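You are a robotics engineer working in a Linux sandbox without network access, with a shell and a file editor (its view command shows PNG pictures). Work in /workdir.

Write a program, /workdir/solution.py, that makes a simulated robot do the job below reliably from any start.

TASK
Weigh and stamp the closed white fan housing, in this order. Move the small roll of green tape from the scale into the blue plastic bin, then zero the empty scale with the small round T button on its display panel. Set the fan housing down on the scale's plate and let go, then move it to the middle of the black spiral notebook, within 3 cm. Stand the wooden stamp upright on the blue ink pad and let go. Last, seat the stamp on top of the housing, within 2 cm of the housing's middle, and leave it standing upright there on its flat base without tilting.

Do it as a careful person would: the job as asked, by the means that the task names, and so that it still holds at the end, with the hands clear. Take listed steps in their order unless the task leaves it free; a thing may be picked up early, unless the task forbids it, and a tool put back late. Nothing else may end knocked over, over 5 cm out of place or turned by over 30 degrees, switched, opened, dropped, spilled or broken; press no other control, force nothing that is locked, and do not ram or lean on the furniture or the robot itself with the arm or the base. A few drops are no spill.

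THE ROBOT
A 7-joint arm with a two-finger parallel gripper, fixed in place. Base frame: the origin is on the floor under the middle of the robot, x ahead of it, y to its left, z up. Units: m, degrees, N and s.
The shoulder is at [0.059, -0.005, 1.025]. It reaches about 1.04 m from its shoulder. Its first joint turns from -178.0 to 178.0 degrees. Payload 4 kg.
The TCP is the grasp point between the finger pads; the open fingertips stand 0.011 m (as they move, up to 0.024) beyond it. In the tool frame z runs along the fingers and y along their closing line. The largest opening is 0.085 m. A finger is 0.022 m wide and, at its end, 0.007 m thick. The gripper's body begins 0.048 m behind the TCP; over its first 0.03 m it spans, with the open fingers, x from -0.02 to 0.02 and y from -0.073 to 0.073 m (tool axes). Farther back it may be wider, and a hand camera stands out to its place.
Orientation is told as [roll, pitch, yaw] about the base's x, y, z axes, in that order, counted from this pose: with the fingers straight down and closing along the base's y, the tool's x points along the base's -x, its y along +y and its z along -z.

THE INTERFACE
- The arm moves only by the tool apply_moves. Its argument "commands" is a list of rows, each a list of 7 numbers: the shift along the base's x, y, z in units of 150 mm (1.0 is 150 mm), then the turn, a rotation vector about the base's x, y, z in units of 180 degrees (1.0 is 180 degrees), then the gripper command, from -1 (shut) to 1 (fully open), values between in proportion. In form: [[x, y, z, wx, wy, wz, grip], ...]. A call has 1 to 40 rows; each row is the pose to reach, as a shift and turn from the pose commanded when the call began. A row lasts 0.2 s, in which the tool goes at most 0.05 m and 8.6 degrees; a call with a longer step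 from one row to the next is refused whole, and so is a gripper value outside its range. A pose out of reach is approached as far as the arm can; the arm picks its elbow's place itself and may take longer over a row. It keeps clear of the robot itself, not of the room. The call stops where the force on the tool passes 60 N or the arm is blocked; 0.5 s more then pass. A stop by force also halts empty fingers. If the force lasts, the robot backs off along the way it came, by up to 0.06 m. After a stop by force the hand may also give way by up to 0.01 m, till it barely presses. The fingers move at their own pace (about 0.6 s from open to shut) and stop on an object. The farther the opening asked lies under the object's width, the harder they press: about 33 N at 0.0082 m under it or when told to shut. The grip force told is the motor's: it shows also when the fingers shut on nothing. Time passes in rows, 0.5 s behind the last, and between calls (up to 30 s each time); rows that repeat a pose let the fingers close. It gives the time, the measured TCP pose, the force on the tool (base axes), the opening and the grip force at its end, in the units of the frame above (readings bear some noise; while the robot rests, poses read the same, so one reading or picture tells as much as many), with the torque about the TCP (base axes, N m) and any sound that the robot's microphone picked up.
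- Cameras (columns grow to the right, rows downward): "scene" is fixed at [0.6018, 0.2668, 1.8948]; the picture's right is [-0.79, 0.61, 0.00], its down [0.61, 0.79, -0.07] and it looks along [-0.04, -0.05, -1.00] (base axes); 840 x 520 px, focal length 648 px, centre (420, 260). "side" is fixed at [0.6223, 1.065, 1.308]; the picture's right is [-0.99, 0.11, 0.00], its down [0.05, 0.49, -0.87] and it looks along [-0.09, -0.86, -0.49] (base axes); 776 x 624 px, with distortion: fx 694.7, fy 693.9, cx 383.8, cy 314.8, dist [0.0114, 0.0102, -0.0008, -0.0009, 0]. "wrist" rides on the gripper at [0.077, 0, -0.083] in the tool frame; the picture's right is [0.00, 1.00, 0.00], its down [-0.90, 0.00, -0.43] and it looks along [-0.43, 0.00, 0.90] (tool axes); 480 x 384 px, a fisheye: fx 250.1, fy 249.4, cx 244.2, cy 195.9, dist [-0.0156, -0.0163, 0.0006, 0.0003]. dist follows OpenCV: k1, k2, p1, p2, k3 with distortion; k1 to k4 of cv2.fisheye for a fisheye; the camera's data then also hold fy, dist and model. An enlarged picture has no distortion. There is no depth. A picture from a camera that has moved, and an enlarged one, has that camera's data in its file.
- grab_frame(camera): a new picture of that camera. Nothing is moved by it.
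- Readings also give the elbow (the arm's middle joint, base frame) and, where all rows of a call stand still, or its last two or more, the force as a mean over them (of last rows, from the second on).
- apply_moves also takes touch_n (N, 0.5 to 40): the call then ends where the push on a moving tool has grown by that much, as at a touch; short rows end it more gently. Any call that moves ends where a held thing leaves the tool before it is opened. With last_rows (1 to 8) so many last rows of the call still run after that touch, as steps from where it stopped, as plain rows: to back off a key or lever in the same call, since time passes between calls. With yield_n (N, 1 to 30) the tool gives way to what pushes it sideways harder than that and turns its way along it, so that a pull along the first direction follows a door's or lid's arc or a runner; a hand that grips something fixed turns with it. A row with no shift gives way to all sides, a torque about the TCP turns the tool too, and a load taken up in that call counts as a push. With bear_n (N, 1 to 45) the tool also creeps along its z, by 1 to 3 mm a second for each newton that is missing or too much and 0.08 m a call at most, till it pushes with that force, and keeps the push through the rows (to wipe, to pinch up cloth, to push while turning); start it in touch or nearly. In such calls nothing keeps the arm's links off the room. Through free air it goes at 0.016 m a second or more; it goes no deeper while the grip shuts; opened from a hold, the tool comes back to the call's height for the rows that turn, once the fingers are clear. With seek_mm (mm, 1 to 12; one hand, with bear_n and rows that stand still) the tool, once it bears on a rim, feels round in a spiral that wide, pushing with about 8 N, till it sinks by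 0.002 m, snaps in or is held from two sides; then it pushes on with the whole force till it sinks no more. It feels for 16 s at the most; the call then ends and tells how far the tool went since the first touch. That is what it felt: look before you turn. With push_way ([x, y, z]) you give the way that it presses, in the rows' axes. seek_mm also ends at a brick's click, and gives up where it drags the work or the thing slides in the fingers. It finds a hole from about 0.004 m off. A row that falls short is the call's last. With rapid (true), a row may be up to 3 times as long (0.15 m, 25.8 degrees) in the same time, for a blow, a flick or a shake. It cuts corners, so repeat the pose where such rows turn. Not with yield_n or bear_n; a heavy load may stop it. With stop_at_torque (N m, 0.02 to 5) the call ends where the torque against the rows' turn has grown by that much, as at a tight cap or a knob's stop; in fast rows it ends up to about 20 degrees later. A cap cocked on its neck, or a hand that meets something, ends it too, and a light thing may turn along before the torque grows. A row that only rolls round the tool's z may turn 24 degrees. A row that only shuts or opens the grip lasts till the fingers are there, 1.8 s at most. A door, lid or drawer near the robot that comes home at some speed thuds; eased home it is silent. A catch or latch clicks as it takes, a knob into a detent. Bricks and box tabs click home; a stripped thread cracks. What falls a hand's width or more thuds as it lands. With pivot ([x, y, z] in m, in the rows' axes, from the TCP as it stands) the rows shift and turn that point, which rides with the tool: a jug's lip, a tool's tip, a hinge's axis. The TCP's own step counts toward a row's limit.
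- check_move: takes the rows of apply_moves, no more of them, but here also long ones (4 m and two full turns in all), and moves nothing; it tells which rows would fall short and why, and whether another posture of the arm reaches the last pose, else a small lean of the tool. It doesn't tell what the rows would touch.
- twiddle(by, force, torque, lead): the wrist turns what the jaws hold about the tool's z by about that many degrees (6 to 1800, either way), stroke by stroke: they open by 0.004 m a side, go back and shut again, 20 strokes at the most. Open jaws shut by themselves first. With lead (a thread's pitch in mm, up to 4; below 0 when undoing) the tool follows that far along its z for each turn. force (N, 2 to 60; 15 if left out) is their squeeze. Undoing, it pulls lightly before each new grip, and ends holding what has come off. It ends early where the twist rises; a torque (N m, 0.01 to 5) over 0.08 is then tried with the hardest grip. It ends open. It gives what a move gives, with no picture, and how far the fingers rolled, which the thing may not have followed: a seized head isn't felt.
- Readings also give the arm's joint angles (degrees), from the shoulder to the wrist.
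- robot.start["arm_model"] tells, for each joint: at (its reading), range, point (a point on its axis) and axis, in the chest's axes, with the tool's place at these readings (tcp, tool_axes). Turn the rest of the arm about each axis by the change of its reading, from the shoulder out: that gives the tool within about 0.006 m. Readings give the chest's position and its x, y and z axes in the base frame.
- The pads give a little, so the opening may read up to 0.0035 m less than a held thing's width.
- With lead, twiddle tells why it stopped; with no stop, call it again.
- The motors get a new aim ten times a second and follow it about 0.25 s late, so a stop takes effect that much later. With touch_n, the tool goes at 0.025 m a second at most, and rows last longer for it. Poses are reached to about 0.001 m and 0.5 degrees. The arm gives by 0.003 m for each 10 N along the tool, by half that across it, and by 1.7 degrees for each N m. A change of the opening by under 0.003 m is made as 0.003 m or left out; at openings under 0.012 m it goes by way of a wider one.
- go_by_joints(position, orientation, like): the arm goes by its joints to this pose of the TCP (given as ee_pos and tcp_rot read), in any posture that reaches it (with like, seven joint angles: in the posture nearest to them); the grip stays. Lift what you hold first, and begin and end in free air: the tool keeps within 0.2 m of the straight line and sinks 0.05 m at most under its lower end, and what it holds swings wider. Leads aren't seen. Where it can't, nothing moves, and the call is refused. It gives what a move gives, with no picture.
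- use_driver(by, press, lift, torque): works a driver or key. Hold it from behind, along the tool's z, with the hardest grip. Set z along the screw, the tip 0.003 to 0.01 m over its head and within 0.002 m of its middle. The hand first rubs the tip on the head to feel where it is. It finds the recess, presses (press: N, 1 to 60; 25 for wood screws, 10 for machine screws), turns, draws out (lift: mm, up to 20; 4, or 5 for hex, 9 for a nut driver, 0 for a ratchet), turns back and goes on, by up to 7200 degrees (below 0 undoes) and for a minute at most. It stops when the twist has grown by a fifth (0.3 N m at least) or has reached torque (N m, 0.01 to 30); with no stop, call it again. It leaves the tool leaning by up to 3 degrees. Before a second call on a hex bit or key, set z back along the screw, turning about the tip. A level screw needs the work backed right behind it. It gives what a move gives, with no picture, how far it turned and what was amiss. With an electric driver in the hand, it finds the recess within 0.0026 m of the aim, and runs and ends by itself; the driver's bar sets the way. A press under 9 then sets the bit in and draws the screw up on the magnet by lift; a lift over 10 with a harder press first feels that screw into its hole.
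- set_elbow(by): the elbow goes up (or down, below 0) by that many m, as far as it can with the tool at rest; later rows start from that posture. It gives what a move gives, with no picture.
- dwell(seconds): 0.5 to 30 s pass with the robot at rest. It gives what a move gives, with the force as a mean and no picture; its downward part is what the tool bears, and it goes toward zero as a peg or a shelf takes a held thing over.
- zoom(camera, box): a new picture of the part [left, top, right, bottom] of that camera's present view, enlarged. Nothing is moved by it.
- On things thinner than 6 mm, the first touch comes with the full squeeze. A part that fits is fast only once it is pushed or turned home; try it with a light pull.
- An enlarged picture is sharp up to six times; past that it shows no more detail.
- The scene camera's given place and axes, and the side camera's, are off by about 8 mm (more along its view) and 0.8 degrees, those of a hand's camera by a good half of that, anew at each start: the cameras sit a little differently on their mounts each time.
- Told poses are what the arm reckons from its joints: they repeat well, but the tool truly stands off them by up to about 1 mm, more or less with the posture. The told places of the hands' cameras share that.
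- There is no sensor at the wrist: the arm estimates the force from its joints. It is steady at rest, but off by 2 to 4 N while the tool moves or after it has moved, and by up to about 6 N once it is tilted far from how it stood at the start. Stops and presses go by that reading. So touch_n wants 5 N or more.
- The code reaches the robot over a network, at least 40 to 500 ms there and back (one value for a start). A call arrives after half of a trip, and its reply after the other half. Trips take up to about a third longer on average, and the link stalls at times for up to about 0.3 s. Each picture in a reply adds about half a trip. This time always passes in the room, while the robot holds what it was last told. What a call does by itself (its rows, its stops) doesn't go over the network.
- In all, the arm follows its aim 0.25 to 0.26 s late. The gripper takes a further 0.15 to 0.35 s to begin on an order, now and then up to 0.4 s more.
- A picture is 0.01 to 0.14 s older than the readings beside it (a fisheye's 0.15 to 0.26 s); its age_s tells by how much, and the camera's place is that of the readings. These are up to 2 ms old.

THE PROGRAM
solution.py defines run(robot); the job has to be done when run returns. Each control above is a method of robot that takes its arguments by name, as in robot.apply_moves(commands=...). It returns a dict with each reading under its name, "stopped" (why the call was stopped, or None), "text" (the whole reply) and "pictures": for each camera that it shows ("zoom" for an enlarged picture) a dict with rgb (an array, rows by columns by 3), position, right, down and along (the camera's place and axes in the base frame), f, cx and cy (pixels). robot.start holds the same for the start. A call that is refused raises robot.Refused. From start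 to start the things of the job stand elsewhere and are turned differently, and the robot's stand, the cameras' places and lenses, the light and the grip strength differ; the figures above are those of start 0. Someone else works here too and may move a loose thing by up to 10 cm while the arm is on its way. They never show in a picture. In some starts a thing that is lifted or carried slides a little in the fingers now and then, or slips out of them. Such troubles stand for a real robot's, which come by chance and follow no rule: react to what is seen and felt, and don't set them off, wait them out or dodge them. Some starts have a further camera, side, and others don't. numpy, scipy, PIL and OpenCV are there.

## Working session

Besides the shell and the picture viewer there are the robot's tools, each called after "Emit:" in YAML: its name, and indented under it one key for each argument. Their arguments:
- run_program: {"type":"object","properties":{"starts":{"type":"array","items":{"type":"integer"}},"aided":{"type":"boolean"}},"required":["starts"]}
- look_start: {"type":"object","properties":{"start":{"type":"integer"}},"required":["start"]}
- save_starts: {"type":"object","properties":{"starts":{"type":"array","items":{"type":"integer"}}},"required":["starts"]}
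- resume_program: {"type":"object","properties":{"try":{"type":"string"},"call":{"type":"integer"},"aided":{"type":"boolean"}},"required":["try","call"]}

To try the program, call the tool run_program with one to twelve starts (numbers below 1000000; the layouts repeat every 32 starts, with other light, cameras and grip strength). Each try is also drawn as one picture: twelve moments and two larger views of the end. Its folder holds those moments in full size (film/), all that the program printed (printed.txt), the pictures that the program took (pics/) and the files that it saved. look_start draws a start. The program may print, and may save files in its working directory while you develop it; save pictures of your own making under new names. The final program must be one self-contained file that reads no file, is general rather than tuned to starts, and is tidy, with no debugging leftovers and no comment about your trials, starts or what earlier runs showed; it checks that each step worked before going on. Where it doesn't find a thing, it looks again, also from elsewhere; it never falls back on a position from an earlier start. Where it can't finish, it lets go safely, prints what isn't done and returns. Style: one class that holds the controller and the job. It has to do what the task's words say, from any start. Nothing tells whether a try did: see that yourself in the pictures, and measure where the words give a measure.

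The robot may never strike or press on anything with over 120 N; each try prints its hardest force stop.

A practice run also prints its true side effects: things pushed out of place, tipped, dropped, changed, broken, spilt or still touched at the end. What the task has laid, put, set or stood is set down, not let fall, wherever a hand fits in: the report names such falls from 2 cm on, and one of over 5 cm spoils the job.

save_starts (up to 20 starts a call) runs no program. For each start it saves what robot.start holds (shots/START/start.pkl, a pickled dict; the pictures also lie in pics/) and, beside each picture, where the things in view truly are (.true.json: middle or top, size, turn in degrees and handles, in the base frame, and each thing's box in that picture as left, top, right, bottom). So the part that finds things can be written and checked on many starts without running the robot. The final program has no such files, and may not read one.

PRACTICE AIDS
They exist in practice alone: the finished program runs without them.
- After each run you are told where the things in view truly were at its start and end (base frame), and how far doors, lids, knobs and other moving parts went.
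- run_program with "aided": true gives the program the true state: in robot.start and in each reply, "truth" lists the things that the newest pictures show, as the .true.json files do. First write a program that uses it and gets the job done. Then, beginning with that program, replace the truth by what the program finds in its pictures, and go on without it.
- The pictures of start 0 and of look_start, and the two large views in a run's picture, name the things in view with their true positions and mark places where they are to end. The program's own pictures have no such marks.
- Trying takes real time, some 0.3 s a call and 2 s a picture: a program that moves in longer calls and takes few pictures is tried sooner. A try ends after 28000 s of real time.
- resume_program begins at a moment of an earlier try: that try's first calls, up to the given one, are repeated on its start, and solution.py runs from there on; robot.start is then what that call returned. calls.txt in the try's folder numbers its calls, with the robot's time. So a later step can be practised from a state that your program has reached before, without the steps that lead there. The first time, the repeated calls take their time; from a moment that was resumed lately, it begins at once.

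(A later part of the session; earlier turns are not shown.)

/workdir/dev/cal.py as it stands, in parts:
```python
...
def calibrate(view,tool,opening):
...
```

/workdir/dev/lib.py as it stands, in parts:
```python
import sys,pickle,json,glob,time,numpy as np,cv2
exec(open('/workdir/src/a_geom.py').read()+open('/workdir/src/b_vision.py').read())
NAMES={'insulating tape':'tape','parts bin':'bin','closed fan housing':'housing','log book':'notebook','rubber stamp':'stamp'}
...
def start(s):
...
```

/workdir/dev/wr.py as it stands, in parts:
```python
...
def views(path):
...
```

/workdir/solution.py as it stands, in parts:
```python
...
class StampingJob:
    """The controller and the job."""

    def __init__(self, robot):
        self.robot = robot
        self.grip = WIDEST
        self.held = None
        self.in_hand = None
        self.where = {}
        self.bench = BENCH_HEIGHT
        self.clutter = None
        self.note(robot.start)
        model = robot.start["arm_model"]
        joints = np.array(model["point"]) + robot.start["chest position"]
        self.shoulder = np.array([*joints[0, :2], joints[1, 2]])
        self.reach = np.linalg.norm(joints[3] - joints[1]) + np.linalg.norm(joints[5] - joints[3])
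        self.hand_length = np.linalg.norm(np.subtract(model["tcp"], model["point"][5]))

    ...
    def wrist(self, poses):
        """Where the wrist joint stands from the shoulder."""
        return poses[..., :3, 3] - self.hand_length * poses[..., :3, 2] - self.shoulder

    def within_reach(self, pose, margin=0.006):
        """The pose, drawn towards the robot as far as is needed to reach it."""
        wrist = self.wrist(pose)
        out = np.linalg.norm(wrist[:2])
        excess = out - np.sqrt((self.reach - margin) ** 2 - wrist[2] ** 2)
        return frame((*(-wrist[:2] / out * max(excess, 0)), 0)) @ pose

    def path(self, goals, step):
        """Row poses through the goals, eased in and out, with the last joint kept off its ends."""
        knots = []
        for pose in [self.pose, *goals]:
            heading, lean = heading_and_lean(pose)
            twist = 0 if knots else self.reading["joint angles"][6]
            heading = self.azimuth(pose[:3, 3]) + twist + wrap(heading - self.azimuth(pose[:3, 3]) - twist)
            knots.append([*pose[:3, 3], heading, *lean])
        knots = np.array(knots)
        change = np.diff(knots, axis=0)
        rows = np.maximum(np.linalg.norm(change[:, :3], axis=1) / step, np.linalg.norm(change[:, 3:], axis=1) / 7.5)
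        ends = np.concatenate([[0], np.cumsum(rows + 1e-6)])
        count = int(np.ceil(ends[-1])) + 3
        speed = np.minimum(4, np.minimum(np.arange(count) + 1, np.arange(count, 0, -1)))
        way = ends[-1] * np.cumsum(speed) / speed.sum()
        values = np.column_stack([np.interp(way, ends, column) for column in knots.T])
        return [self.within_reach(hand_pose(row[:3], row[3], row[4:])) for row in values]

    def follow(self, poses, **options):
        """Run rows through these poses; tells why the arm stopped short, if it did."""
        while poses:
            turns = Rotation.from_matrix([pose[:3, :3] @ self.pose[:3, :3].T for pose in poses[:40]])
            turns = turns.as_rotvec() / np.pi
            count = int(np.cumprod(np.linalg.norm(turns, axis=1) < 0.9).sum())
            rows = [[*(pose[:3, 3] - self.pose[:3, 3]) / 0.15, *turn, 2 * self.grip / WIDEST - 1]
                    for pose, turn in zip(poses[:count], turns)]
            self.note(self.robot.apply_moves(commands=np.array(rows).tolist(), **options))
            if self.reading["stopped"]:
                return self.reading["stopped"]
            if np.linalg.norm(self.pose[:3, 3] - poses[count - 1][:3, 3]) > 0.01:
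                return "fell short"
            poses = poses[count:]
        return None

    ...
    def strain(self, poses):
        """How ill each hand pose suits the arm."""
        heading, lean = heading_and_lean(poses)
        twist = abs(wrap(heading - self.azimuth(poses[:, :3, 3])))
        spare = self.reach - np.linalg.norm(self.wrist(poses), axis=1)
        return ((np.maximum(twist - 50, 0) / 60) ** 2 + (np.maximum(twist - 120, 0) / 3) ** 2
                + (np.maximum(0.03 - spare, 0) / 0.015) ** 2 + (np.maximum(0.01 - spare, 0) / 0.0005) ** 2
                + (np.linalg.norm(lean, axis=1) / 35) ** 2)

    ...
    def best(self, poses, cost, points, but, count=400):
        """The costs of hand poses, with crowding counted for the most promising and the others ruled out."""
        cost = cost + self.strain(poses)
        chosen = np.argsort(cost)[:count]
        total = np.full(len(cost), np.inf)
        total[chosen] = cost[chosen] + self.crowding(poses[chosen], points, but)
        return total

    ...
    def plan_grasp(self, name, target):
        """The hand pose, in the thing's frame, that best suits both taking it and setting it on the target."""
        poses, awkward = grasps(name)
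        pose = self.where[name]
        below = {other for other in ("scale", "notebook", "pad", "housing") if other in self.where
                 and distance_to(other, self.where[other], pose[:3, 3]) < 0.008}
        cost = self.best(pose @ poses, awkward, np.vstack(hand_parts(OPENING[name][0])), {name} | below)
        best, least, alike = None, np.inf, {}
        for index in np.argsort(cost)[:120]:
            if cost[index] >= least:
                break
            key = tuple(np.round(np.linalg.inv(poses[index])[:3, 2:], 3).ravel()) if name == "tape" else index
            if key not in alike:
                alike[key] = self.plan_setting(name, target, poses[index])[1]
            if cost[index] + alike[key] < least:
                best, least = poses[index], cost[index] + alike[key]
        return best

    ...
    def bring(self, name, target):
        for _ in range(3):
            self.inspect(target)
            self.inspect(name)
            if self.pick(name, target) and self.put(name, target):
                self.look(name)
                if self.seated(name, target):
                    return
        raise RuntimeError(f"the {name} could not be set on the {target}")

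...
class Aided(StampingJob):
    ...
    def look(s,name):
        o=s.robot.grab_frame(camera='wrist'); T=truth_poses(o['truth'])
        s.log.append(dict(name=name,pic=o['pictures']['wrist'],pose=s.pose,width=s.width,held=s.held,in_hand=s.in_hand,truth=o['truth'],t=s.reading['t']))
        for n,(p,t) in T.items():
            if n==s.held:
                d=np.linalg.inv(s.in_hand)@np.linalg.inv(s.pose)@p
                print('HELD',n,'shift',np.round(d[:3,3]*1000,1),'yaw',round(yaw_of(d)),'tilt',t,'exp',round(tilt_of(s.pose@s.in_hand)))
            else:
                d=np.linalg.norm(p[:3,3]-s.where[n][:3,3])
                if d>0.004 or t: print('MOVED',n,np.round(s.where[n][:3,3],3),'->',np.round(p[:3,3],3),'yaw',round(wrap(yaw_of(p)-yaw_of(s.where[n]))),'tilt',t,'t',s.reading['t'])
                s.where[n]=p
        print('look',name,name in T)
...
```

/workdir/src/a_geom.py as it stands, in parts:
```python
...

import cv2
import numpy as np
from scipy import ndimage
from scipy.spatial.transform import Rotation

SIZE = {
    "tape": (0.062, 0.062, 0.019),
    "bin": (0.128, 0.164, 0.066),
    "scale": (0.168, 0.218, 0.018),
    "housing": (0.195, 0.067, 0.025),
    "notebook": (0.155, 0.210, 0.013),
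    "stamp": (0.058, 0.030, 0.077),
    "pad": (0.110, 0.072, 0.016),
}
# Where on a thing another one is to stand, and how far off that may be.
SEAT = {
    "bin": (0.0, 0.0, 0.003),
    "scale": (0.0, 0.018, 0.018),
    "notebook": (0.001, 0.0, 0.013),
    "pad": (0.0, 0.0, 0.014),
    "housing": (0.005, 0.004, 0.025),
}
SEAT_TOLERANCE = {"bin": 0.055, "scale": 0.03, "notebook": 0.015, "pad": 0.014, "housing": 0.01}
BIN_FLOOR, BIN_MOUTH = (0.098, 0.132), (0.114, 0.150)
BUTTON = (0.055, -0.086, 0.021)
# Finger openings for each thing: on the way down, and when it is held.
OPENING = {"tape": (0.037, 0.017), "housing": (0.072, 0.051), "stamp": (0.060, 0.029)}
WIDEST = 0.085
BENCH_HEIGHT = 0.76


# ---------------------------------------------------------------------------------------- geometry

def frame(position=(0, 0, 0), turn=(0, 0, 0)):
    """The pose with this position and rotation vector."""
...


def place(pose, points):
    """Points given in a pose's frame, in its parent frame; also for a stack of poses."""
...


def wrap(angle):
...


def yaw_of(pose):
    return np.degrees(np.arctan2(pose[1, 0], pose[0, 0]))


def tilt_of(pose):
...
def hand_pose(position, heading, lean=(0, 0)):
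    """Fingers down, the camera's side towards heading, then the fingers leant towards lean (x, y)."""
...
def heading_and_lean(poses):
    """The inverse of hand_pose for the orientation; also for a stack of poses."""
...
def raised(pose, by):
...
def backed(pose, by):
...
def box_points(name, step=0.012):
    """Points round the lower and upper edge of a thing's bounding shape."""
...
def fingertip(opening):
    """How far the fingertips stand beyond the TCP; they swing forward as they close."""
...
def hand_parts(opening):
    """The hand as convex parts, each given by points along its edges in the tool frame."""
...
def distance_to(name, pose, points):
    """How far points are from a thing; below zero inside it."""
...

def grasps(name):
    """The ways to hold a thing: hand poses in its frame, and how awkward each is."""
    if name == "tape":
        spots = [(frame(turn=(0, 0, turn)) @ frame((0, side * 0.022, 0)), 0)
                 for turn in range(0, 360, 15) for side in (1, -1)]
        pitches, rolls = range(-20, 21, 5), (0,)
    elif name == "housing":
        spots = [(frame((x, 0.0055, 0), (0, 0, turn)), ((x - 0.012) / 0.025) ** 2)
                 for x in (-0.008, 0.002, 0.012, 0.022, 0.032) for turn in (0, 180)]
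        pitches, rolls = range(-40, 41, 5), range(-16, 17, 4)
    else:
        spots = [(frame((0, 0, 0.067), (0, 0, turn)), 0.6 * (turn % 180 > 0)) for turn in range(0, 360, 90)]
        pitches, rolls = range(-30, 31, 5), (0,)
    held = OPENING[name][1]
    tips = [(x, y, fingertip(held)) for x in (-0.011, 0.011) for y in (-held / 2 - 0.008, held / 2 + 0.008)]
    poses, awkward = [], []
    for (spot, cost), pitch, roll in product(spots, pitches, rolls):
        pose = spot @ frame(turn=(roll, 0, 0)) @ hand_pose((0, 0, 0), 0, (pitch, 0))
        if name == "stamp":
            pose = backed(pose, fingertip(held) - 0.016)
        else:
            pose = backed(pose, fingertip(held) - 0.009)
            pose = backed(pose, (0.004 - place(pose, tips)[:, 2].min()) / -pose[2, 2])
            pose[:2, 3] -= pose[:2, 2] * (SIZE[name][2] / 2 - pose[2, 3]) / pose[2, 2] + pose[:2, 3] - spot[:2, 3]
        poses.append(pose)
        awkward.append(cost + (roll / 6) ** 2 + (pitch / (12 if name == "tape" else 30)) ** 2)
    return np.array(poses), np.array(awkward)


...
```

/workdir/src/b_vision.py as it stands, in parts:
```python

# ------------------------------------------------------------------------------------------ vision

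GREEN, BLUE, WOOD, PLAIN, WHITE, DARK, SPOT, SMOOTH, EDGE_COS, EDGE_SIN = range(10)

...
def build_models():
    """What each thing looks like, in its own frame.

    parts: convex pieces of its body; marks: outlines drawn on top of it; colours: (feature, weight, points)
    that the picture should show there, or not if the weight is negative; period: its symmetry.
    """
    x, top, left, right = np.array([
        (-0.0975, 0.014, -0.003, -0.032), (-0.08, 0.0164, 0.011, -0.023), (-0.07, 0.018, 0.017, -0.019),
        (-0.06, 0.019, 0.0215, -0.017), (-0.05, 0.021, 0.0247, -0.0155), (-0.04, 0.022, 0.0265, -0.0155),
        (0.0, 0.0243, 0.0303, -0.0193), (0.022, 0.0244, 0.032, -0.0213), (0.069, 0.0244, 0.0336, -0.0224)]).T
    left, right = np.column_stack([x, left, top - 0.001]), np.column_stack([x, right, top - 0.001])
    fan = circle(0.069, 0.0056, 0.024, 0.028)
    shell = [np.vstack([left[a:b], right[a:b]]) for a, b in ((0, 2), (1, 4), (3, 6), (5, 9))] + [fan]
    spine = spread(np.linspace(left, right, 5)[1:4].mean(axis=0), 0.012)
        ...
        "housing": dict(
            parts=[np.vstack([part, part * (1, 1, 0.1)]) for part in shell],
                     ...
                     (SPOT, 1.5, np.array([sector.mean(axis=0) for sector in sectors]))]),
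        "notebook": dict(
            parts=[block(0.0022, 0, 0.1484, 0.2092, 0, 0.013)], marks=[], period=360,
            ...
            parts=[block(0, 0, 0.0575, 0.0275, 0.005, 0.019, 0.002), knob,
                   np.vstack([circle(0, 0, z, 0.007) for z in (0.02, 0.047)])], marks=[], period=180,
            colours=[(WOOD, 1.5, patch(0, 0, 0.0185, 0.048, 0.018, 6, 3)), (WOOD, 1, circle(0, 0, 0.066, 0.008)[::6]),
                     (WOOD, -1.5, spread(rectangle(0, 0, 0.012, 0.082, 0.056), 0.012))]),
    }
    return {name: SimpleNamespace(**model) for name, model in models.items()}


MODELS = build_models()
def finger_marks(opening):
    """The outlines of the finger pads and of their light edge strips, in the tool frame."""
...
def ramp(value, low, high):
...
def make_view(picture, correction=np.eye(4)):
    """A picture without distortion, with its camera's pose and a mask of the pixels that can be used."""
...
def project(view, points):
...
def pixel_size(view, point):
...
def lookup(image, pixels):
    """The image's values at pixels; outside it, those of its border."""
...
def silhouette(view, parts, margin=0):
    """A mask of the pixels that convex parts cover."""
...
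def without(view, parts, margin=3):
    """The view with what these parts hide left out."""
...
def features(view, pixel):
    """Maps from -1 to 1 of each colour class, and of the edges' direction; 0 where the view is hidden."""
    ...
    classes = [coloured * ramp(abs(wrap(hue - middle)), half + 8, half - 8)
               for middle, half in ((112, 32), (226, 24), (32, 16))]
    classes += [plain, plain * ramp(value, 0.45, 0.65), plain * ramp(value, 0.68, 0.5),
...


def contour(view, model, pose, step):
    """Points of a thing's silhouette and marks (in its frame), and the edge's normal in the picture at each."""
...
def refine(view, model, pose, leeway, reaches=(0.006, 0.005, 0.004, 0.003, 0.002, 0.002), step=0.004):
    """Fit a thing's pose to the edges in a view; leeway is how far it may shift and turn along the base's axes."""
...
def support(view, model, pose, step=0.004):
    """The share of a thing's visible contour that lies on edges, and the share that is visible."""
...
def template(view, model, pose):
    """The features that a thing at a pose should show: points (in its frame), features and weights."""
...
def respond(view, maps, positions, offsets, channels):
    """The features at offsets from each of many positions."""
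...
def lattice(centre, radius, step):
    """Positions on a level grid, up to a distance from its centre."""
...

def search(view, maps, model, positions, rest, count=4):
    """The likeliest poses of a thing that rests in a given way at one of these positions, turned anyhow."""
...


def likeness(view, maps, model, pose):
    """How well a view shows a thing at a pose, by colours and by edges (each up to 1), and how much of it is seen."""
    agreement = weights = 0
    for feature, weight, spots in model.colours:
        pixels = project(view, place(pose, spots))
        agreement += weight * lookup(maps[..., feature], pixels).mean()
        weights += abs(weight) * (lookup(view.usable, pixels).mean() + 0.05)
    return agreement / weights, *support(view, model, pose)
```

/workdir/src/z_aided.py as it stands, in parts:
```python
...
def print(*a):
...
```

```bash
cd /workdir && cat > dev/inhand.py <<'E'
_m=__name__; __name__='x'
exec(open('/workdir/dev/wr.py').read())
for path in sys.argv[1:]:
    for i,e,v,T in views(path+'/log.pkl'):
        n=e['held']
        if not n or n==e['name']: continue
        _,corr,q=calibrate(make_view(pickle.load(open(path+'/log.pkl','rb'))[0]['pic']),pickle.load(open(path+'/log.pkl','rb'))[0]['pose'],0.0853)
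        v=without(make_view(e['pic'],corr),[place(e['pose'],p) for p in hand_parts(e['width'])[:7]],1)
        b=e['pose']@e['in_hand']; m=MODELS[n]
        # pivot at the TCP
        piv=frame(e['pose'][:3,3]); off=np.linalg.inv(piv)@b
        m2=SimpleNamespace(parts=[place(off,p) for p in m.parts],marks=[place(off,p) for p in m.marks])
        p=refine(v,m2,piv,(0.003,0.003,0.003,4,4,4))@off
        tr=[t for t in e['truth'] if NAMES.get(t['name'])==n]
        if not tr: continue
        c=np.array(tr[0]['centre']); mid=(0,0,SIZE[n][2]/2)
        print(path[-7:],i,n,'believed err',((place(b,mid)-c)*1000).round(1),'tilt',round(tilt_of(b)),'| fit err',((place(p,mid)-c)*1000).round(1),'tilt',round(tilt_of(p)),'true',tr[0]['tilt'],np.round(support(v,m,b),2),np.round(support(v,m,p),2))
E
OMP_NUM_THREADS=1 python dev/inhand.py runs/007_start{1,2,5,13,18,20,26}
```

```text
_start1 5 tape believed err [ 0.2  0.4 -0.1] tilt 0 | fit err [-0.7  0.3  0.6] tilt 1 true 0 [0.58 0.55] [0.79 0.56]
_start1 16 housing believed err [-0.2 -0.1  0.3] tilt 0 | fit err [-0.1  0.8  0.8] tilt 1 true 0 [0.46 0.61] [0.73 0.62]
_start1 24 housing believed err [ 0.2 -0.2  0.8] tilt 0 | fit err [-0.2  0.1  1.3] tilt 1 true 0 [0.72 0.67] [0.81 0.68]
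_start1 32 stamp believed err [-0.4 -0.1 -0.7] tilt 0 | fit err [-0.1 -0.9 -1.1] tilt 2 true 1 [0.71 0.85] [0.8  0.86]
_start1 40 stamp believed err [-0.  -0.2  0.3] tilt 0 | fit err [ 0.9 -0.6 -0.2] tilt 2 true 1 [0.59 0.85] [0.82 0.84]
_start2 5 tape believed err [-0.9  0.3 -0.2] tilt 0 | fit err [-0.8  0.2  0.4] tilt 1 true 1 [0.75 0.58] [0.79 0.57]
_start2 16 housing believed err [-0.8 -0.3  0.2] tilt 0 | fit err [-1.2  0.3  0.9] tilt 1 true 0 [0.45 0.68] [0.61 0.69]
_start2 24 housing believed err [-0.1 -0.6  0.3] tilt 0 | fit err [-0.2 -1.   0.7] tilt 1 true 0 [0.64 0.71] [0.71 0.72]
_start2 32 stamp believed err [-0.9  0.2 -0.8] tilt 0 | fit err [ 0.2  0.7 -1.7] tilt 1 true 1 [0.35 0.85] [0.76 0.86]
_start2 40 stamp believed err [-0.1  0.3  0.8] tilt 0 | fit err [-1.4  0.8  0.4] tilt 2 true 1 [0.52 0.86] [0.78 0.86]
_start5 5 tape believed err [-0.4 -0.8 -0.5] tilt 0 | fit err [ 0.5 -0.1  0.9] tilt 1 true 0 [0.47 0.59] [0.72 0.56]
_start5 16 housing believed err [ 3.  -1.8  0.2] tilt 0 | fit err [0.2 1.2 0.8] tilt 1 true 1 [0.46 0.83] [0.8  0.84]
_start5 24 housing believed err [0.7 0.5 1. ] tilt 0 | fit err [-0.8  0.1  1.6] tilt 1 true 0 [0.29 0.79] [0.85 0.81]
_start5 32 stamp believed err [-0.2  0.2 -0.4] tilt 0 | fit err [ 0.8  0.1 -0.5] tilt 2 true 0 [0.67 0.85] [0.77 0.86]
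_start5 40 stamp believed err [-1.4 -0.  -0.2] tilt 0 | fit err [-0.2  0.6 -0.3] tilt 2 true 1 [0.43 0.87] [0.81 0.84]
start13 5 tape believed err [ 0.8  0.5 -1. ] tilt 10 | fit err [-0.1 -1.2 -0.2] tilt 10 true 10 [0.36 0.64] [0.76 0.62]
start13 16 housing believed err [-1.2  0.6 -0.3] tilt 0 | fit err [-0.7  0.1 -0.1] tilt 0 true 0 [0.71 0.85] [0.82 0.85]
start13 24 housing believed err [-0.3  0.2 -0.6] tilt 0 | fit err [-0.2 -0.8  0.1] tilt 1 true 0 [0.62 0.85] [0.87 0.85]
start13 32 stamp believed err [-0.5 -0.4 -0.5] tilt 0 | fit err [-0.2 -0.1 -1. ] tilt 2 true 0 [0.62 0.85] [0.76 0.85]
start13 40 stamp believed err [-0.2 -0.2  0.6] tilt 0 | fit err [ 0.1  0.1 -0.3] tilt 2 true 1 [0.61 0.87] [0.73 0.88]
start18 6 tape believed err [0.3 0.  0.1] tilt 20 | fit err [ 0.4 -0.7  0.1] tilt 20 true 20 [0.64 0.57] [0.74 0.58]
start18 17 housing believed err [ 0.4 -0.5  0.2] tilt 0 | fit err [ 0.1 -0.9 -0.1] tilt 2 true 0 [0.56 0.68] [0.61 0.7 ]
start18 25 housing believed err [ 0.2 -0.9 -0. ] tilt 0 | fit err [ 0.1 -0.6  0.6] tilt 2 true 0 [0.73 0.65] [0.82 0.67]
start18 33 stamp believed err [-0.  -0.1 -1.2] tilt 0 | fit err [-0.8 -0.4  0.7] tilt 2 true 1 [0.71 0.88] [0.69 0.87]
start18 41 stamp believed err [-2.5 -0.   1. ] tilt 0 | fit err [-0.5  0.2  0. ] tilt 5 true 5 [0.12 0.85] [0.79 0.86]
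start20 5 tape believed err [-0.6  1.5 -0.3] tilt 15 | fit err [-1.  -0.1 -1.3] tilt 14 true 15 [0.41 0.7 ] [0.73 0.68]
start20 16 housing believed err [-0.1 -0.9  0.5] tilt 0 | fit err [-0.9  0.2  0.9] tilt 1 true 0 [0.39 0.85] [0.73 0.85]
start20 24 housing believed err [-0.2  0.5  0.5] tilt 0 | fit err [-1.2 -0.3  0.8] tilt 1 true 0 [0.59 0.85] [0.86 0.85]
start20 32 stamp believed err [ 0.1  0.3 -0.7] tilt 0 | fit err [-1.2  0.9 -1. ] tilt 1 true 0 [0.47 0.87] [0.78 0.85]
start20 40 stamp believed err [ 0.2 -0.8 -0.2] tilt 0 | fit err [ 0.5  0.4 -1.1] tilt 2 true 1 [0.43 0.85] [0.74 0.85]
start26 5 tape believed err [-0.4  1.6 -0.8] tilt 10 | fit err [-0.5  0.6 -0. ] tilt 10 true 10 [0.51 0.61] [0.74 0.62]
start26 28 housing believed err [-0.   0.3 -0. ] tilt 0 | fit err [-0.1  0.3  0.8] tilt 2 true 0 [0.62 0.75] [0.71 0.76]
start26 36 housing believed err [0.  4.3 2. ] tilt 0 | fit err [0.1 0.4 0.9] tilt 2 true 3 [0.29 0.74] [0.79 0.68]
start26 44 stamp believed err [-0.5  0.1 -1. ] tilt 0 | fit err [-0.3  1.2 -1.1] tilt 1 true 0 [0.57 0.87] [0.79 0.85]
start26 52 stamp believed err [-0.4  0.2  0.9] tilt 0 | fit err [-0.4  1.7  0.6] tilt 1 true 1 [0.49 0.87] [0.75 0.87]
```

```bash
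cd /workdir && cp src/c_job.py dev/c_job_aided_old.py && cp src/a_geom.py dev/a_geom_old.py && python - <<'E'
s=open('src/a_geom.py').read()
a=s.index('import cv2'); b=s.index('# ------------------------------------------------------------------------------------')
s=s[:a]+'''import cv2
import numpy as np
from scipy.spatial import cKDTree
from scipy.spatial.transform import Rotation

# A thing may rest on those that are listed before it.
SIZE = {
    "scale": (0.168, 0.218, 0.018),
    "notebook": (0.155, 0.210, 0.013),
    "pad": (0.110, 0.072, 0.016),
    "bin": (0.128, 0.164, 0.066),
    "housing": (0.195, 0.067, 0.025),
    "tape": (0.062, 0.062, 0.019),
    "stamp": (0.058, 0.030, 0.077),
}
# Where on a thing another one is to stand, and how far off that may be.
SEAT = {
    "scale": (0.0, 0.024, 0.018),
    "notebook": (0.001, 0.0, 0.013),
    "pad": (0.0, 0.0, 0.014),
    "bin": (0.0, 0.0, 0.003),
    "housing": (0.006, 0.004, 0.025),
}
SEAT_TOLERANCE = {"scale": 0.03, "notebook": 0.018, "pad": 0.015, "bin": 0.06, "housing": 0.009}
BIN_FLOOR, BIN_MOUTH = (0.098, 0.132), (0.114, 0.150)
BUTTON = (0.055, -0.086, 0.021)
# Finger openings for each thing: on the way down, and when it is held.
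OPENING = {"tape": (0.037, 0.017), "housing": (0.064, 0.051), "stamp": (0.060, 0.029)}
WIDEST = 0.085
# A first guess; the wrist camera measures it.
BENCH_HEIGHT = 0.76


'''+s[b:]
a=s.index('def grasps')
s=s[:a]+'''def over(name, pose, points, margin=0.0):
    """Which points lie over a thing's footprint."""
    local = (points - pose[:3, 3]) @ pose[:3, :3]
    return (abs(local[..., :2]) < np.array(SIZE[name][:2]) / 2 + margin).all(axis=-1)


def apart(first, second):
    """How far two poses differ, with 1 degree counted like 1 mm."""
    turn = Rotation.from_matrix(first[:3, :3].T @ second[:3, :3]).magnitude()
    return np.hypot(np.linalg.norm(first[:3, 3] - second[:3, 3]), np.degrees(turn) / 1000)


def grasps(name):
    """The ways to hold a thing: hand poses in its frame, and how awkward each is."""
    held = OPENING[name][1]
    if name == "stamp":
        ways = list(product(range(0, 360, 90), range(-75, 76, 5), (0.016, 0.006)))
        return (np.array([backed(frame((0, 0, 0.067), (0, 0, turn)) @ hand_pose((0, 0, 0), 0, (pitch, 0)),
                                 fingertip(held) - depth) for turn, pitch, depth in ways]),
                np.array([0.6 * (turn % 180 > 0) + (pitch / 30) ** 2 + 2 * (depth < 0.01) for turn, pitch, depth in ways]))
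    if name == "tape":
        spots = [(frame(turn=(0, 0, turn)) @ frame((0, side * 0.022, 0)), 0)
                 for turn in range(0, 360, 15) for side in (1, -1)]
        pitches, rolls = range(-20, 21, 5), (0,)
    else:
        spots = [(frame((x, 0.0055, 0), (0, 0, turn)), ((x - 0.012) / 0.025) ** 2)
                 for x in (-0.038, -0.023, -0.008, 0.002, 0.012, 0.022, 0.032) for turn in (0, 180)]
        pitches, rolls = range(-40, 41, 5), (-13, -10, -7, -4, 0, 4, 7, 10, 13)
    tips = [(x, y, fingertip(held)) for x in (-0.011, 0.011) for y in (-held / 2 - 0.008, held / 2 + 0.008)]
    poses, awkward = [], []
    for (spot, cost), pitch, roll in product(spots, pitches, rolls):
        pose = spot @ frame(turn=(roll, 0, 0)) @ hand_pose((0, 0, 0), 0, (pitch, 0))
        pose = backed(pose, (0.004 - abs(roll) / 6000 - place(pose, tips)[:, 2].min()) / -pose[2, 2])
        pose[:2, 3] = spot[:2, 3] - pose[:2, 2] * (SIZE[name][2] / 2 - pose[2, 3]) / pose[2, 2]
        poses.append(pose)
        awkward.append(cost + (roll / 6) ** 2 + (pitch / (12 if name == "tape" else 30)) ** 2)
    return np.array(poses), np.array(awkward)


def placements(target):
    """The ways in which a thing may be set down on a target: poses in its frame, and how awkward each is."""
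    seat = np.array(SEAT[target])
    if target == "bin":
        spots = list(product((-0.01, 0, 0.01), (-0.026, -0.013, 0, 0.013, 0.026), (0, 0.006, 0.012)))
        return (np.array([frame(seat + spot) for spot in spots]),
                np.array([(np.hypot(x, y) / 0.03) ** 2 + z / 0.003 for x, y, z in spots]))
    along, easy = {"scale": (90, 160), "notebook": (90, 90), "pad": (0, 25), "housing": (0, 8)}[target]
    turns = np.arange(0, 360, 5 if easy < 90 else 15)
    return np.array([frame(seat, (0, 0, along + turn)) for turn in turns]), (wrap(2 * turns) / 2 / easy) ** 2
'''
open('src/a_geom.py','w').write(s)

s=open('src/b_vision.py').read()
s=s.replace("GREEN, BLUE, WOOD, PLAIN, WHITE, DARK, SPOT, SMOOTH, EDGE_COS, EDGE_SIN = range(10)","GREEN, BLUE, WOOD, BENCH, PLAIN, WHITE, DARK, SPOT, SMOOTH, EDGE_COS, EDGE_SIN = range(11)")
s=s.replace("((112, 32), (226, 24), (32, 16))]","((112, 32), (226, 24), (32, 17), (168, 24))]")
s=s.replace('''    that the picture should show there, or not if the weight is negative; period: its symmetry.
''','''    that the picture should show there, or not if the weight is negative; period: the turn after which it
    looks the same; rests: the ways in which it can lie.
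''')
s=s.replace('''marks=[], period=180,
            colours=[(WOOD''','''marks=[], period=180,
            rests=[np.eye(4), frame((0, 0.03, 0.014), (90, 0, 0)), frame((-0.03, 0, 0.029), (0, 106, 0))],
            colours=[(WOOD''')
s=s.replace("SimpleNamespace(**model) for","SimpleNamespace(**{\"rests\": [np.eye(4)], **model}) for")
a=s.index('def search'); b=s.index('def likeness')
s=s[:a]+'''def match(view, maps, model, positions, turns):
    """How well the features suit a thing with each turn (rows) at each position (columns)."""
    scores = []
    for turn in turns:
        points, channels, weights = template(view, model, frame(np.median(positions, axis=0)) @ turn)
        scores.append(respond(view, maps, positions, place(turn, points), channels) @ weights)
    return np.array(scores)


def search(view, maps, model, positions, rest, count=3):
    """The likeliest poses of a thing that rests in a given way at one of these positions, turned anyhow."""
    feature, _, spots = model.colours[0]
    positions = positions[(respond(view, maps, positions, place(rest, spots[::2]), feature) > 0).mean(axis=1) > 0.15]
    if not len(positions):
        return []
    yaws = np.arange(0, model.period if tilt_of(rest) < 1 else 360, 8.0)
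    scores, poses = match(view, maps, model, positions, [frame(turn=(0, 0, yaw)) @ rest for yaw in yaws]), []
    for _ in range(count):
        turn, spot = np.unravel_index(scores.argmax(), scores.shape)
        scores[np.ix_(abs(wrap(yaws - yaws[turn])) < 30, np.linalg.norm(positions - positions[spot], axis=1) < 0.025)] = -1
        near = lattice(positions[spot], 0.009, 0.0015)
        turns = [frame(turn=(0, 0, yaws[turn] + more)) @ rest for more in range(-8, 9, 2)]
        turn, spot = divmod(match(view, maps, model, near, turns).argmax(), len(near))
        poses.append(frame(near[spot]) @ turns[turn])
    return poses


'''+s[b:]
a=s.index('def likeness')
s=s[:a]+'''def likeness(view, maps, model, pose):
    """How well a view shows a thing at a pose: up to 1 for its colours and 1 for its edges."""
    agreement = weights = 0
    for feature, weight, spots in model.colours:
        pixels = project(view, place(pose, spots))
        agreement += weight * lookup(maps[..., feature], pixels).mean()
        weights += abs(weight) * (lookup(view.usable, pixels).mean() + 0.05)
    on_edges, seen = support(view, model, pose)
    return (agreement / weights + on_edges) * ramp(seen, 0.1, 0.35)


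def camera_error(view, hand, opening):
    """The correction of the wrist camera's pose that puts the fingers where the picture shows them, or None."""
    model = finger_marks(opening)
    points, normals = contour(view, model, hand, 0.003)
    angle = 2 * np.arctan2(normals[:, 1], normals[:, 0])
    steps = np.arange(-0.012, 0.0125, 0.001)
    shifts = np.array(list(product(steps, steps, 1.5 * steps[::2]))) @ view.pose[:3, :3].T
    maps = features(view, 0.0012)
    scores = sum(respond(view, maps, shifts, place(hand, points), channel) @ weights
                 for channel, weights in ((EDGE_COS, np.cos(angle)), (EDGE_SIN, np.sin(angle))))
    seen = refine(view, model, frame(shifts[scores.argmax()]) @ hand, (0.004, 0.004, 0.004, 0.3, 0.3, 0.3),
                  (0.002, 0.0015, 0.001, 0.001), 0.0015)
    if support(view, model, seen, 0.0015)[0] < 0.6:
        return None
    return np.linalg.inv(view.pose) @ hand @ np.linalg.inv(seen) @ view.pose


def bare_bench(view, known):
    """A mask of the pixels that show the bench, thin wires and marks on it, or known parts."""
    bench = (features(view, 0.001)[..., BENCH] > 0).astype(np.uint8) | silhouette(view, known, 4)
    return cv2.morphologyEx(bench, cv2.MORPH_CLOSE, np.ones((7, 7), np.uint8)) & view.usable


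def standing_up(views, masks, ground):
    """Points of whatever hides, in one view, a piece of the ground that another view shows bare."""
    kernel = np.ones((5, 5), np.uint8)
    bare = np.any([lookup(cv2.erode(mask, kernel), project(view, ground)) for view, mask in zip(views, masks)], axis=0)
    points = []
    for view, mask in zip(views, masks):
        hidden = ground[bare & (lookup(cv2.erode(view.usable - mask, kernel), project(view, ground)) > 0)]
        rays = (view.pose[:3, 3] - hidden) / (view.pose[2, 3] - hidden[:, 2:])
        points += [hidden + height * rays for height in np.arange(0.008, 0.125, 0.004)]
    points = np.vstack(points)
    return points[~np.any([lookup(mask, project(view, points)) for view, mask in zip(views, masks)], axis=0)]
'''
open('src/b_vision.py','w').write(s)
E
cat > src/c_job.py <<'E'


# ----------------------------------------------------------------------------------------- the job

class StampingJob:
    """The controller and the job."""

    def __init__(self, robot):
        self.robot = robot
        self.bench = BENCH_HEIGHT
        self.correction = np.eye(4)
        self.where = {}
        self.obstacles = np.empty((0, 3))
        self.blocked = []
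        self.grip = WIDEST
        self.held = self.in_hand = self.taken_at = None
        self.clicked = False
        self.note(robot.start)
        model = robot.start["arm_model"]
        joints = np.array(model["point"]) + robot.start["chest position"]
        self.shoulder = np.array([*joints[0, :2], joints[1, 2]])
        self.reach = np.linalg.norm(joints[3] - joints[1]) + np.linalg.norm(joints[5] - joints[3])
        self.hand_length = np.linalg.norm(np.subtract(model["tcp"], model["point"][5]))

    # Moving

    def note(self, reply):
        """Take in the readings of a reply, and notice if the held thing is gone."""
        self.reading = reply
        self.pose = frame(reply["ee_pos"])
        self.pose[:3, :3] = Rotation.from_euler("xyz", reply["tcp_rot"], degrees=True).as_matrix() * (-1, 1, -1)
        self.width = reply["width"]
        self.clicked |= "click" in str(reply.get("heard", ""))
        if self.held and (not self.gripping(self.held) or "left the tool" in (reply["stopped"] or "")):
            print(f"The {self.held} slipped out of the fingers.")
            fallen = self.pose @ self.in_hand
            fallen[2, 3] = self.ground(self.held, fallen[None, :3, 3])[0]
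            self.where[self.held], self.held = fallen, None

    def gripping(self, name):
        return abs(self.width - OPENING[name][1]) < 0.01

    def azimuth(self, points):
        offset = np.asarray(points)[..., :2] - self.shoulder[:2]
        return np.degrees(np.arctan2(offset[..., 1], offset[..., 0]))

    def wrist(self, poses):
        """Where the wrist joint stands from the shoulder."""
        return poses[..., :3, 3] - self.hand_length * poses[..., :3, 2] - self.shoulder

    def within_reach(self, pose, margin=0.006):
        """The pose, drawn towards the robot as far as is needed to reach it."""
        wrist = self.wrist(pose)
        out = np.linalg.norm(wrist[:2])
        excess = out - np.sqrt((self.reach - margin) ** 2 - wrist[2] ** 2)
        return frame((*(-wrist[:2] / out * max(excess, 0)), 0)) @ pose

    def path(self, goals, step):
        """Row poses through the goals, eased in and out, with the last joint kept off its ends."""
        knots = []
        for pose in [self.pose, *goals]:
            heading, lean = heading_and_lean(pose)
            twist = 0 if knots else self.reading["joint angles"][6]
            heading = self.azimuth(pose[:3, 3]) + twist + wrap(heading - self.azimuth(pose[:3, 3]) - twist)
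            knots.append([*pose[:3, 3], heading, *lean])
        knots = np.array(knots)
        change = np.diff(knots, axis=0)
        rows = np.maximum(np.linalg.norm(change[:, :3], axis=1) / step, np.linalg.norm(change[:, 3:], axis=1) / 7.5)
        ends = np.concatenate([[0], np.cumsum(rows + 1e-6)])
        count = int(np.ceil(ends[-1])) + 3
        speed = np.minimum(4, np.minimum(np.arange(count) + 1, np.arange(count, 0, -1)))
        way = ends[-1] * np.cumsum(speed) / speed.sum()
        values = np.column_stack([np.interp(way, ends, column) for column in knots.T])
        return [self.within_reach(hand_pose(row[:3], row[3], row[4:])) for row in values]

    def follow(self, poses, **options):
        """Run rows through these poses; tells why the arm stopped short, if it did."""
        while poses:
            turns = Rotation.from_matrix([pose[:3, :3] @ self.pose[:3, :3].T for pose in poses[:40]])
            turns = turns.as_rotvec() / np.pi
            count = int(np.cumprod(np.linalg.norm(turns, axis=1) < 0.9).sum())
            rows = [[*(pose[:3, 3] - self.pose[:3, 3]) / 0.15, *turn, 2 * self.grip / WIDEST - 1]
                    for pose, turn in zip(poses[:count], turns)]
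            self.note(self.robot.apply_moves(commands=np.array(rows).tolist(), **options))
            if self.reading["stopped"]:
                return self.reading["stopped"]
            if apart(self.pose, poses[count - 1]) > 0.008:
                return "it fell short"
            poses = poses[count:]
        return None

    def move(self, *goals, step=0.04, **options):
        poses = self.path(goals, step)
        return self.follow(poses + poses[-1:], **options)

    def set_grip(self, opening):
        self.grip = float(np.clip(opening, 0, WIDEST))
        self.follow([self.pose] * 2)

    def clear_height(self, goal):
        """How high the TCP has to go so that the hand and its load pass over everything on the way to a pose."""
        load = [place(self.in_hand, box_points(self.held))] if self.held else []
        poses = np.array(self.path([goal], 0.03))
        poses[:, 2, 3] = 0
        points = place(poses, np.vstack(hand_parts(self.width) + load)).reshape(-1, 3)
        tops = np.full(len(points), self.bench + (0.02 if self.held == "stamp" else 0.09))
        for name, pose in self.where.items():
            if name != self.held:
                near = over(name, frame(pose[:3, 3], (0, 0, yaw_of(pose))), points, 0.035)
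                tops[near] = np.maximum(tops[near], place(pose, box_points(name))[:, 2].max())
        if len(self.obstacles):
            near = cKDTree(self.obstacles[:, :2]).query(points[:, :2], distance_upper_bound=0.02)[0] < 1
            tops[near] = np.maximum(tops[near], self.obstacles[:, 2].max())
        return (tops - points[:, 2]).max() + 0.022

    def travel(self, goal):
        """Go to a pose over the tops of the things; it ends early if the held thing is lost."""
        held = self.held
        for extra in (0, 0.06):
            height = self.clear_height(goal) + extra
            via = [raised(pose, height - pose[2, 3]) for pose in (self.pose, goal) if pose[2, 3] < height]
            stopped = self.move(*via, goal, step=0.03 if held else 0.04)
            if not stopped or self.held != held:
                return
        raise RuntimeError(f"the arm could not get through ({stopped})")

    # Seeing

    def view(self, camera):
        """A new picture; from the wrist, without what the hand hides."""
        picture = self.robot.grab_frame(camera=camera)["pictures"][camera]
        if camera != "wrist":
            return make_view(picture)
        fingers_and_palm = hand_parts(self.width)[:7]
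        return without(make_view(picture, self.correction), [place(self.pose, part) for part in fingers_and_palm])

    def bodies(self, names):
        """The convex parts of these things, where they now are."""
        return [place(self.pose @ self.in_hand if name == self.held else self.where[name], part)
                for name in names for part in MODELS[name].parts]

    def ground(self, name, positions):
        """The height of what a thing would rest on at each position."""
        heights = np.full(len(positions), self.bench)
        for other in list(SEAT)[:list(SIZE).index(name)] if name in OPENING else []:
            if other in self.where and other != self.held:
                on = over(other, self.where[other], positions)
                heights[on] = np.maximum(heights[on], self.where[other][2, 3] + SEAT[other][2])
        return heights

    def find(self, view, name, centre, radius, rise=0.005):
        """The pose of a thing that a view shows near a point, or None; rise is how unsure its height is."""
        model, last = MODELS[name], self.where.get(name)
        maps = features(view, pixel_size(view, centre))
        positions = lattice(centre, radius, max(0.004, min(SIZE[name][:2]) / 20))
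        positions[:, 2] = self.ground(name, positions)
        poses = [refine(view, model, pose, (0.008, 0.008, rise, 0, 0, 6))
                 for rest in model.rests for pose in search(view, maps, model, positions, rest)]
        favour = np.zeros(len(poses))
        if last is not None:
            for index, pose in enumerate(poses):
                if tilt_of(pose) < 1:
                    alike = round(wrap(yaw_of(last) - yaw_of(pose)) / model.period) * model.period
                    poses[index] = pose @ frame(turn=(0, 0, alike))
            poses.append(refine(view, model, last, (0.003, 0.003, rise, 0, 0, 2), (0.004, 0.003, 0.002, 0.002)))
            favour = np.append([0.15 * (apart(pose, last) < 0.035) for pose in poses[:-1]], 0.2)
        scores = np.array([likeness(view, maps, model, pose) for pose in poses])
        if not (scores > RECOGNISED).any():
            return None
        return poses[np.argmax(np.where(scores > RECOGNISED, scores + favour, 0))]

    def look(self, name, view=None, **options):
        """Update a thing's pose from the wrist camera; tells whether it was seen."""
        level = self.where[name][2, 3]
        on_top = [other for other in OPENING if other != name and other in self.where and (
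            other == self.held or self.where[other][2, 3] > level + 0.008
            and over(name, self.where[name], self.where[other][:3, 3]))]
        view = without(view or self.view("wrist"), self.bodies(on_top), 5)
        pose = self.find(view, name, self.where[name][:3, 3], 0.13, **options)
        if pose is not None:
            self.where[name] = pose
        return pose is not None

    def survey(self, camera, names):
        """Look for things all over the bench in a new picture; gives the names of those found."""
        view, found = self.view(camera), []
        middle = np.array([self.shoulder[0] + 0.45, self.shoulder[1], self.bench])
        for name in names:
            pose = self.find(view, name, middle, 0.9, rise=0.015)
            if pose is not None and np.linalg.norm(pose[:2, 3] - self.shoulder[:2]) < self.reach + 0.25:
                self.where[name] = raised(pose, self.ground(name, pose[None, :3, 3])[0]
                                          - place(pose, box_points(name))[:, 2].min())
                found.append(name)
        return found

    def viewpoint(self, point, plumb=False):
        """A hand pose from which the wrist camera has a point in full view; if plumb, from straight above it."""
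        azimuth = self.azimuth(point)
        out = np.array([np.cos(np.radians(azimuth)), np.sin(np.radians(azimuth))])
        height = 0.21 if self.held else 0.16
        for lean in range(0, 50, 5):
            pose = hand_pose(point, azimuth, lean * out)
            if plumb:
                pose = raised(pose, 0.27) @ frame(-np.array(CAMERA))
            else:
                pose = frame((*(-0.035 * out), 0)) @ backed(pose, height / np.cos(np.radians(lean)) ** 0.5)
            if np.linalg.norm(self.wrist(pose)) < self.reach - 0.03:
                break
        return self.within_reach(pose)

    def inspect(self, name, **options):
        """Go and look at a thing from close by; if it is not there, look for it from elsewhere."""
        def seen():
            self.travel(self.viewpoint(self.where[name][:3, 3]))
            return self.look(name, **options)

        if not self.held:
            self.grip = WIDEST
        if name in self.where and seen():
            return
        wanted = [other for other in SIZE if other != self.held and (other == name or other in SEAT)]
        for azimuth in (None, -20, 15, 50, 85):
            if azimuth is not None:
                spot = place(frame(self.shoulder, (0, 0, azimuth)), (0.5, 0, self.bench + 0.12 - self.shoulder[2]))
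                self.travel(self.viewpoint(spot))
            if name in self.survey("wrist", [name]) and seen() or name in self.survey("scene", wanted) and seen():
                return
        raise RuntimeError(f"the {name} was not found")

    def calibrate(self):
        """Correct the wrist camera's place by the sight of the fingers, then measure the bench's height."""
        here = self.pose
        for shift in (0, 0.06, -0.06):
            self.travel(frame((0, shift, 0)) @ here)
            view = make_view(self.robot.grab_frame(camera="wrist")["pictures"]["wrist"])
            correction = camera_error(view, self.pose, self.width)
            if correction is not None:
                break
        else:
            raise RuntimeError("the wrist camera could not be calibrated")
        self.correction = correction
        self.inspect("scale", rise=0.02)
        rise = self.where["scale"][2, 3] - self.bench
        self.bench += rise
        self.where.update({name: raised(pose, rise) for name, pose in self.where.items() if name != "scale"})

    def map_obstacles(self, name):
        """Find what stands up from the bench beside a thing, with further looks from where something may."""
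        self.obstacles = np.empty((0, 3))
        centre = place(self.where[name], (0, 0, SIZE[name][2] / 2))
        centre[2] = self.bench
        if self.ground(name, centre[None])[0] > self.bench:
            return
        known = self.bodies(self.where)
        views = [self.view("wrist")]
        masks = [bare_bench(views[0], known)]
        axes = self.where[name][:3, 1::-1].T
        across = axes[np.argmin(abs(axes[:, 2]) > 0.5)] * (1, 1, 0)
        for side in (across, -across):
            beside = project(views[0], lattice(centre + 0.045 * side, 0.05, 0.004))
            if lookup(views[0].usable - masks[0], beside).mean() > 0.02:
                for distance in (0.05, 0.1):
                    self.travel(self.viewpoint(centre + distance * side, plumb=True))
                    views.append(self.view("wrist"))
                    masks.append(bare_bench(views[-1], known))
        self.obstacles = standing_up(views, masks, lattice(centre, 0.14, 0.003))

    def track_load(self, view):
        """Update how the held thing sits in the fingers; tells whether it was seen there."""
        model, pivot = MODELS[self.held], frame(self.pose[:3, 3])
        offset = np.linalg.inv(pivot) @ self.pose @ self.in_hand
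        turned = SimpleNamespace(parts=[place(offset, part) for part in model.parts],
                                 marks=[place(offset, mark) for mark in model.marks])
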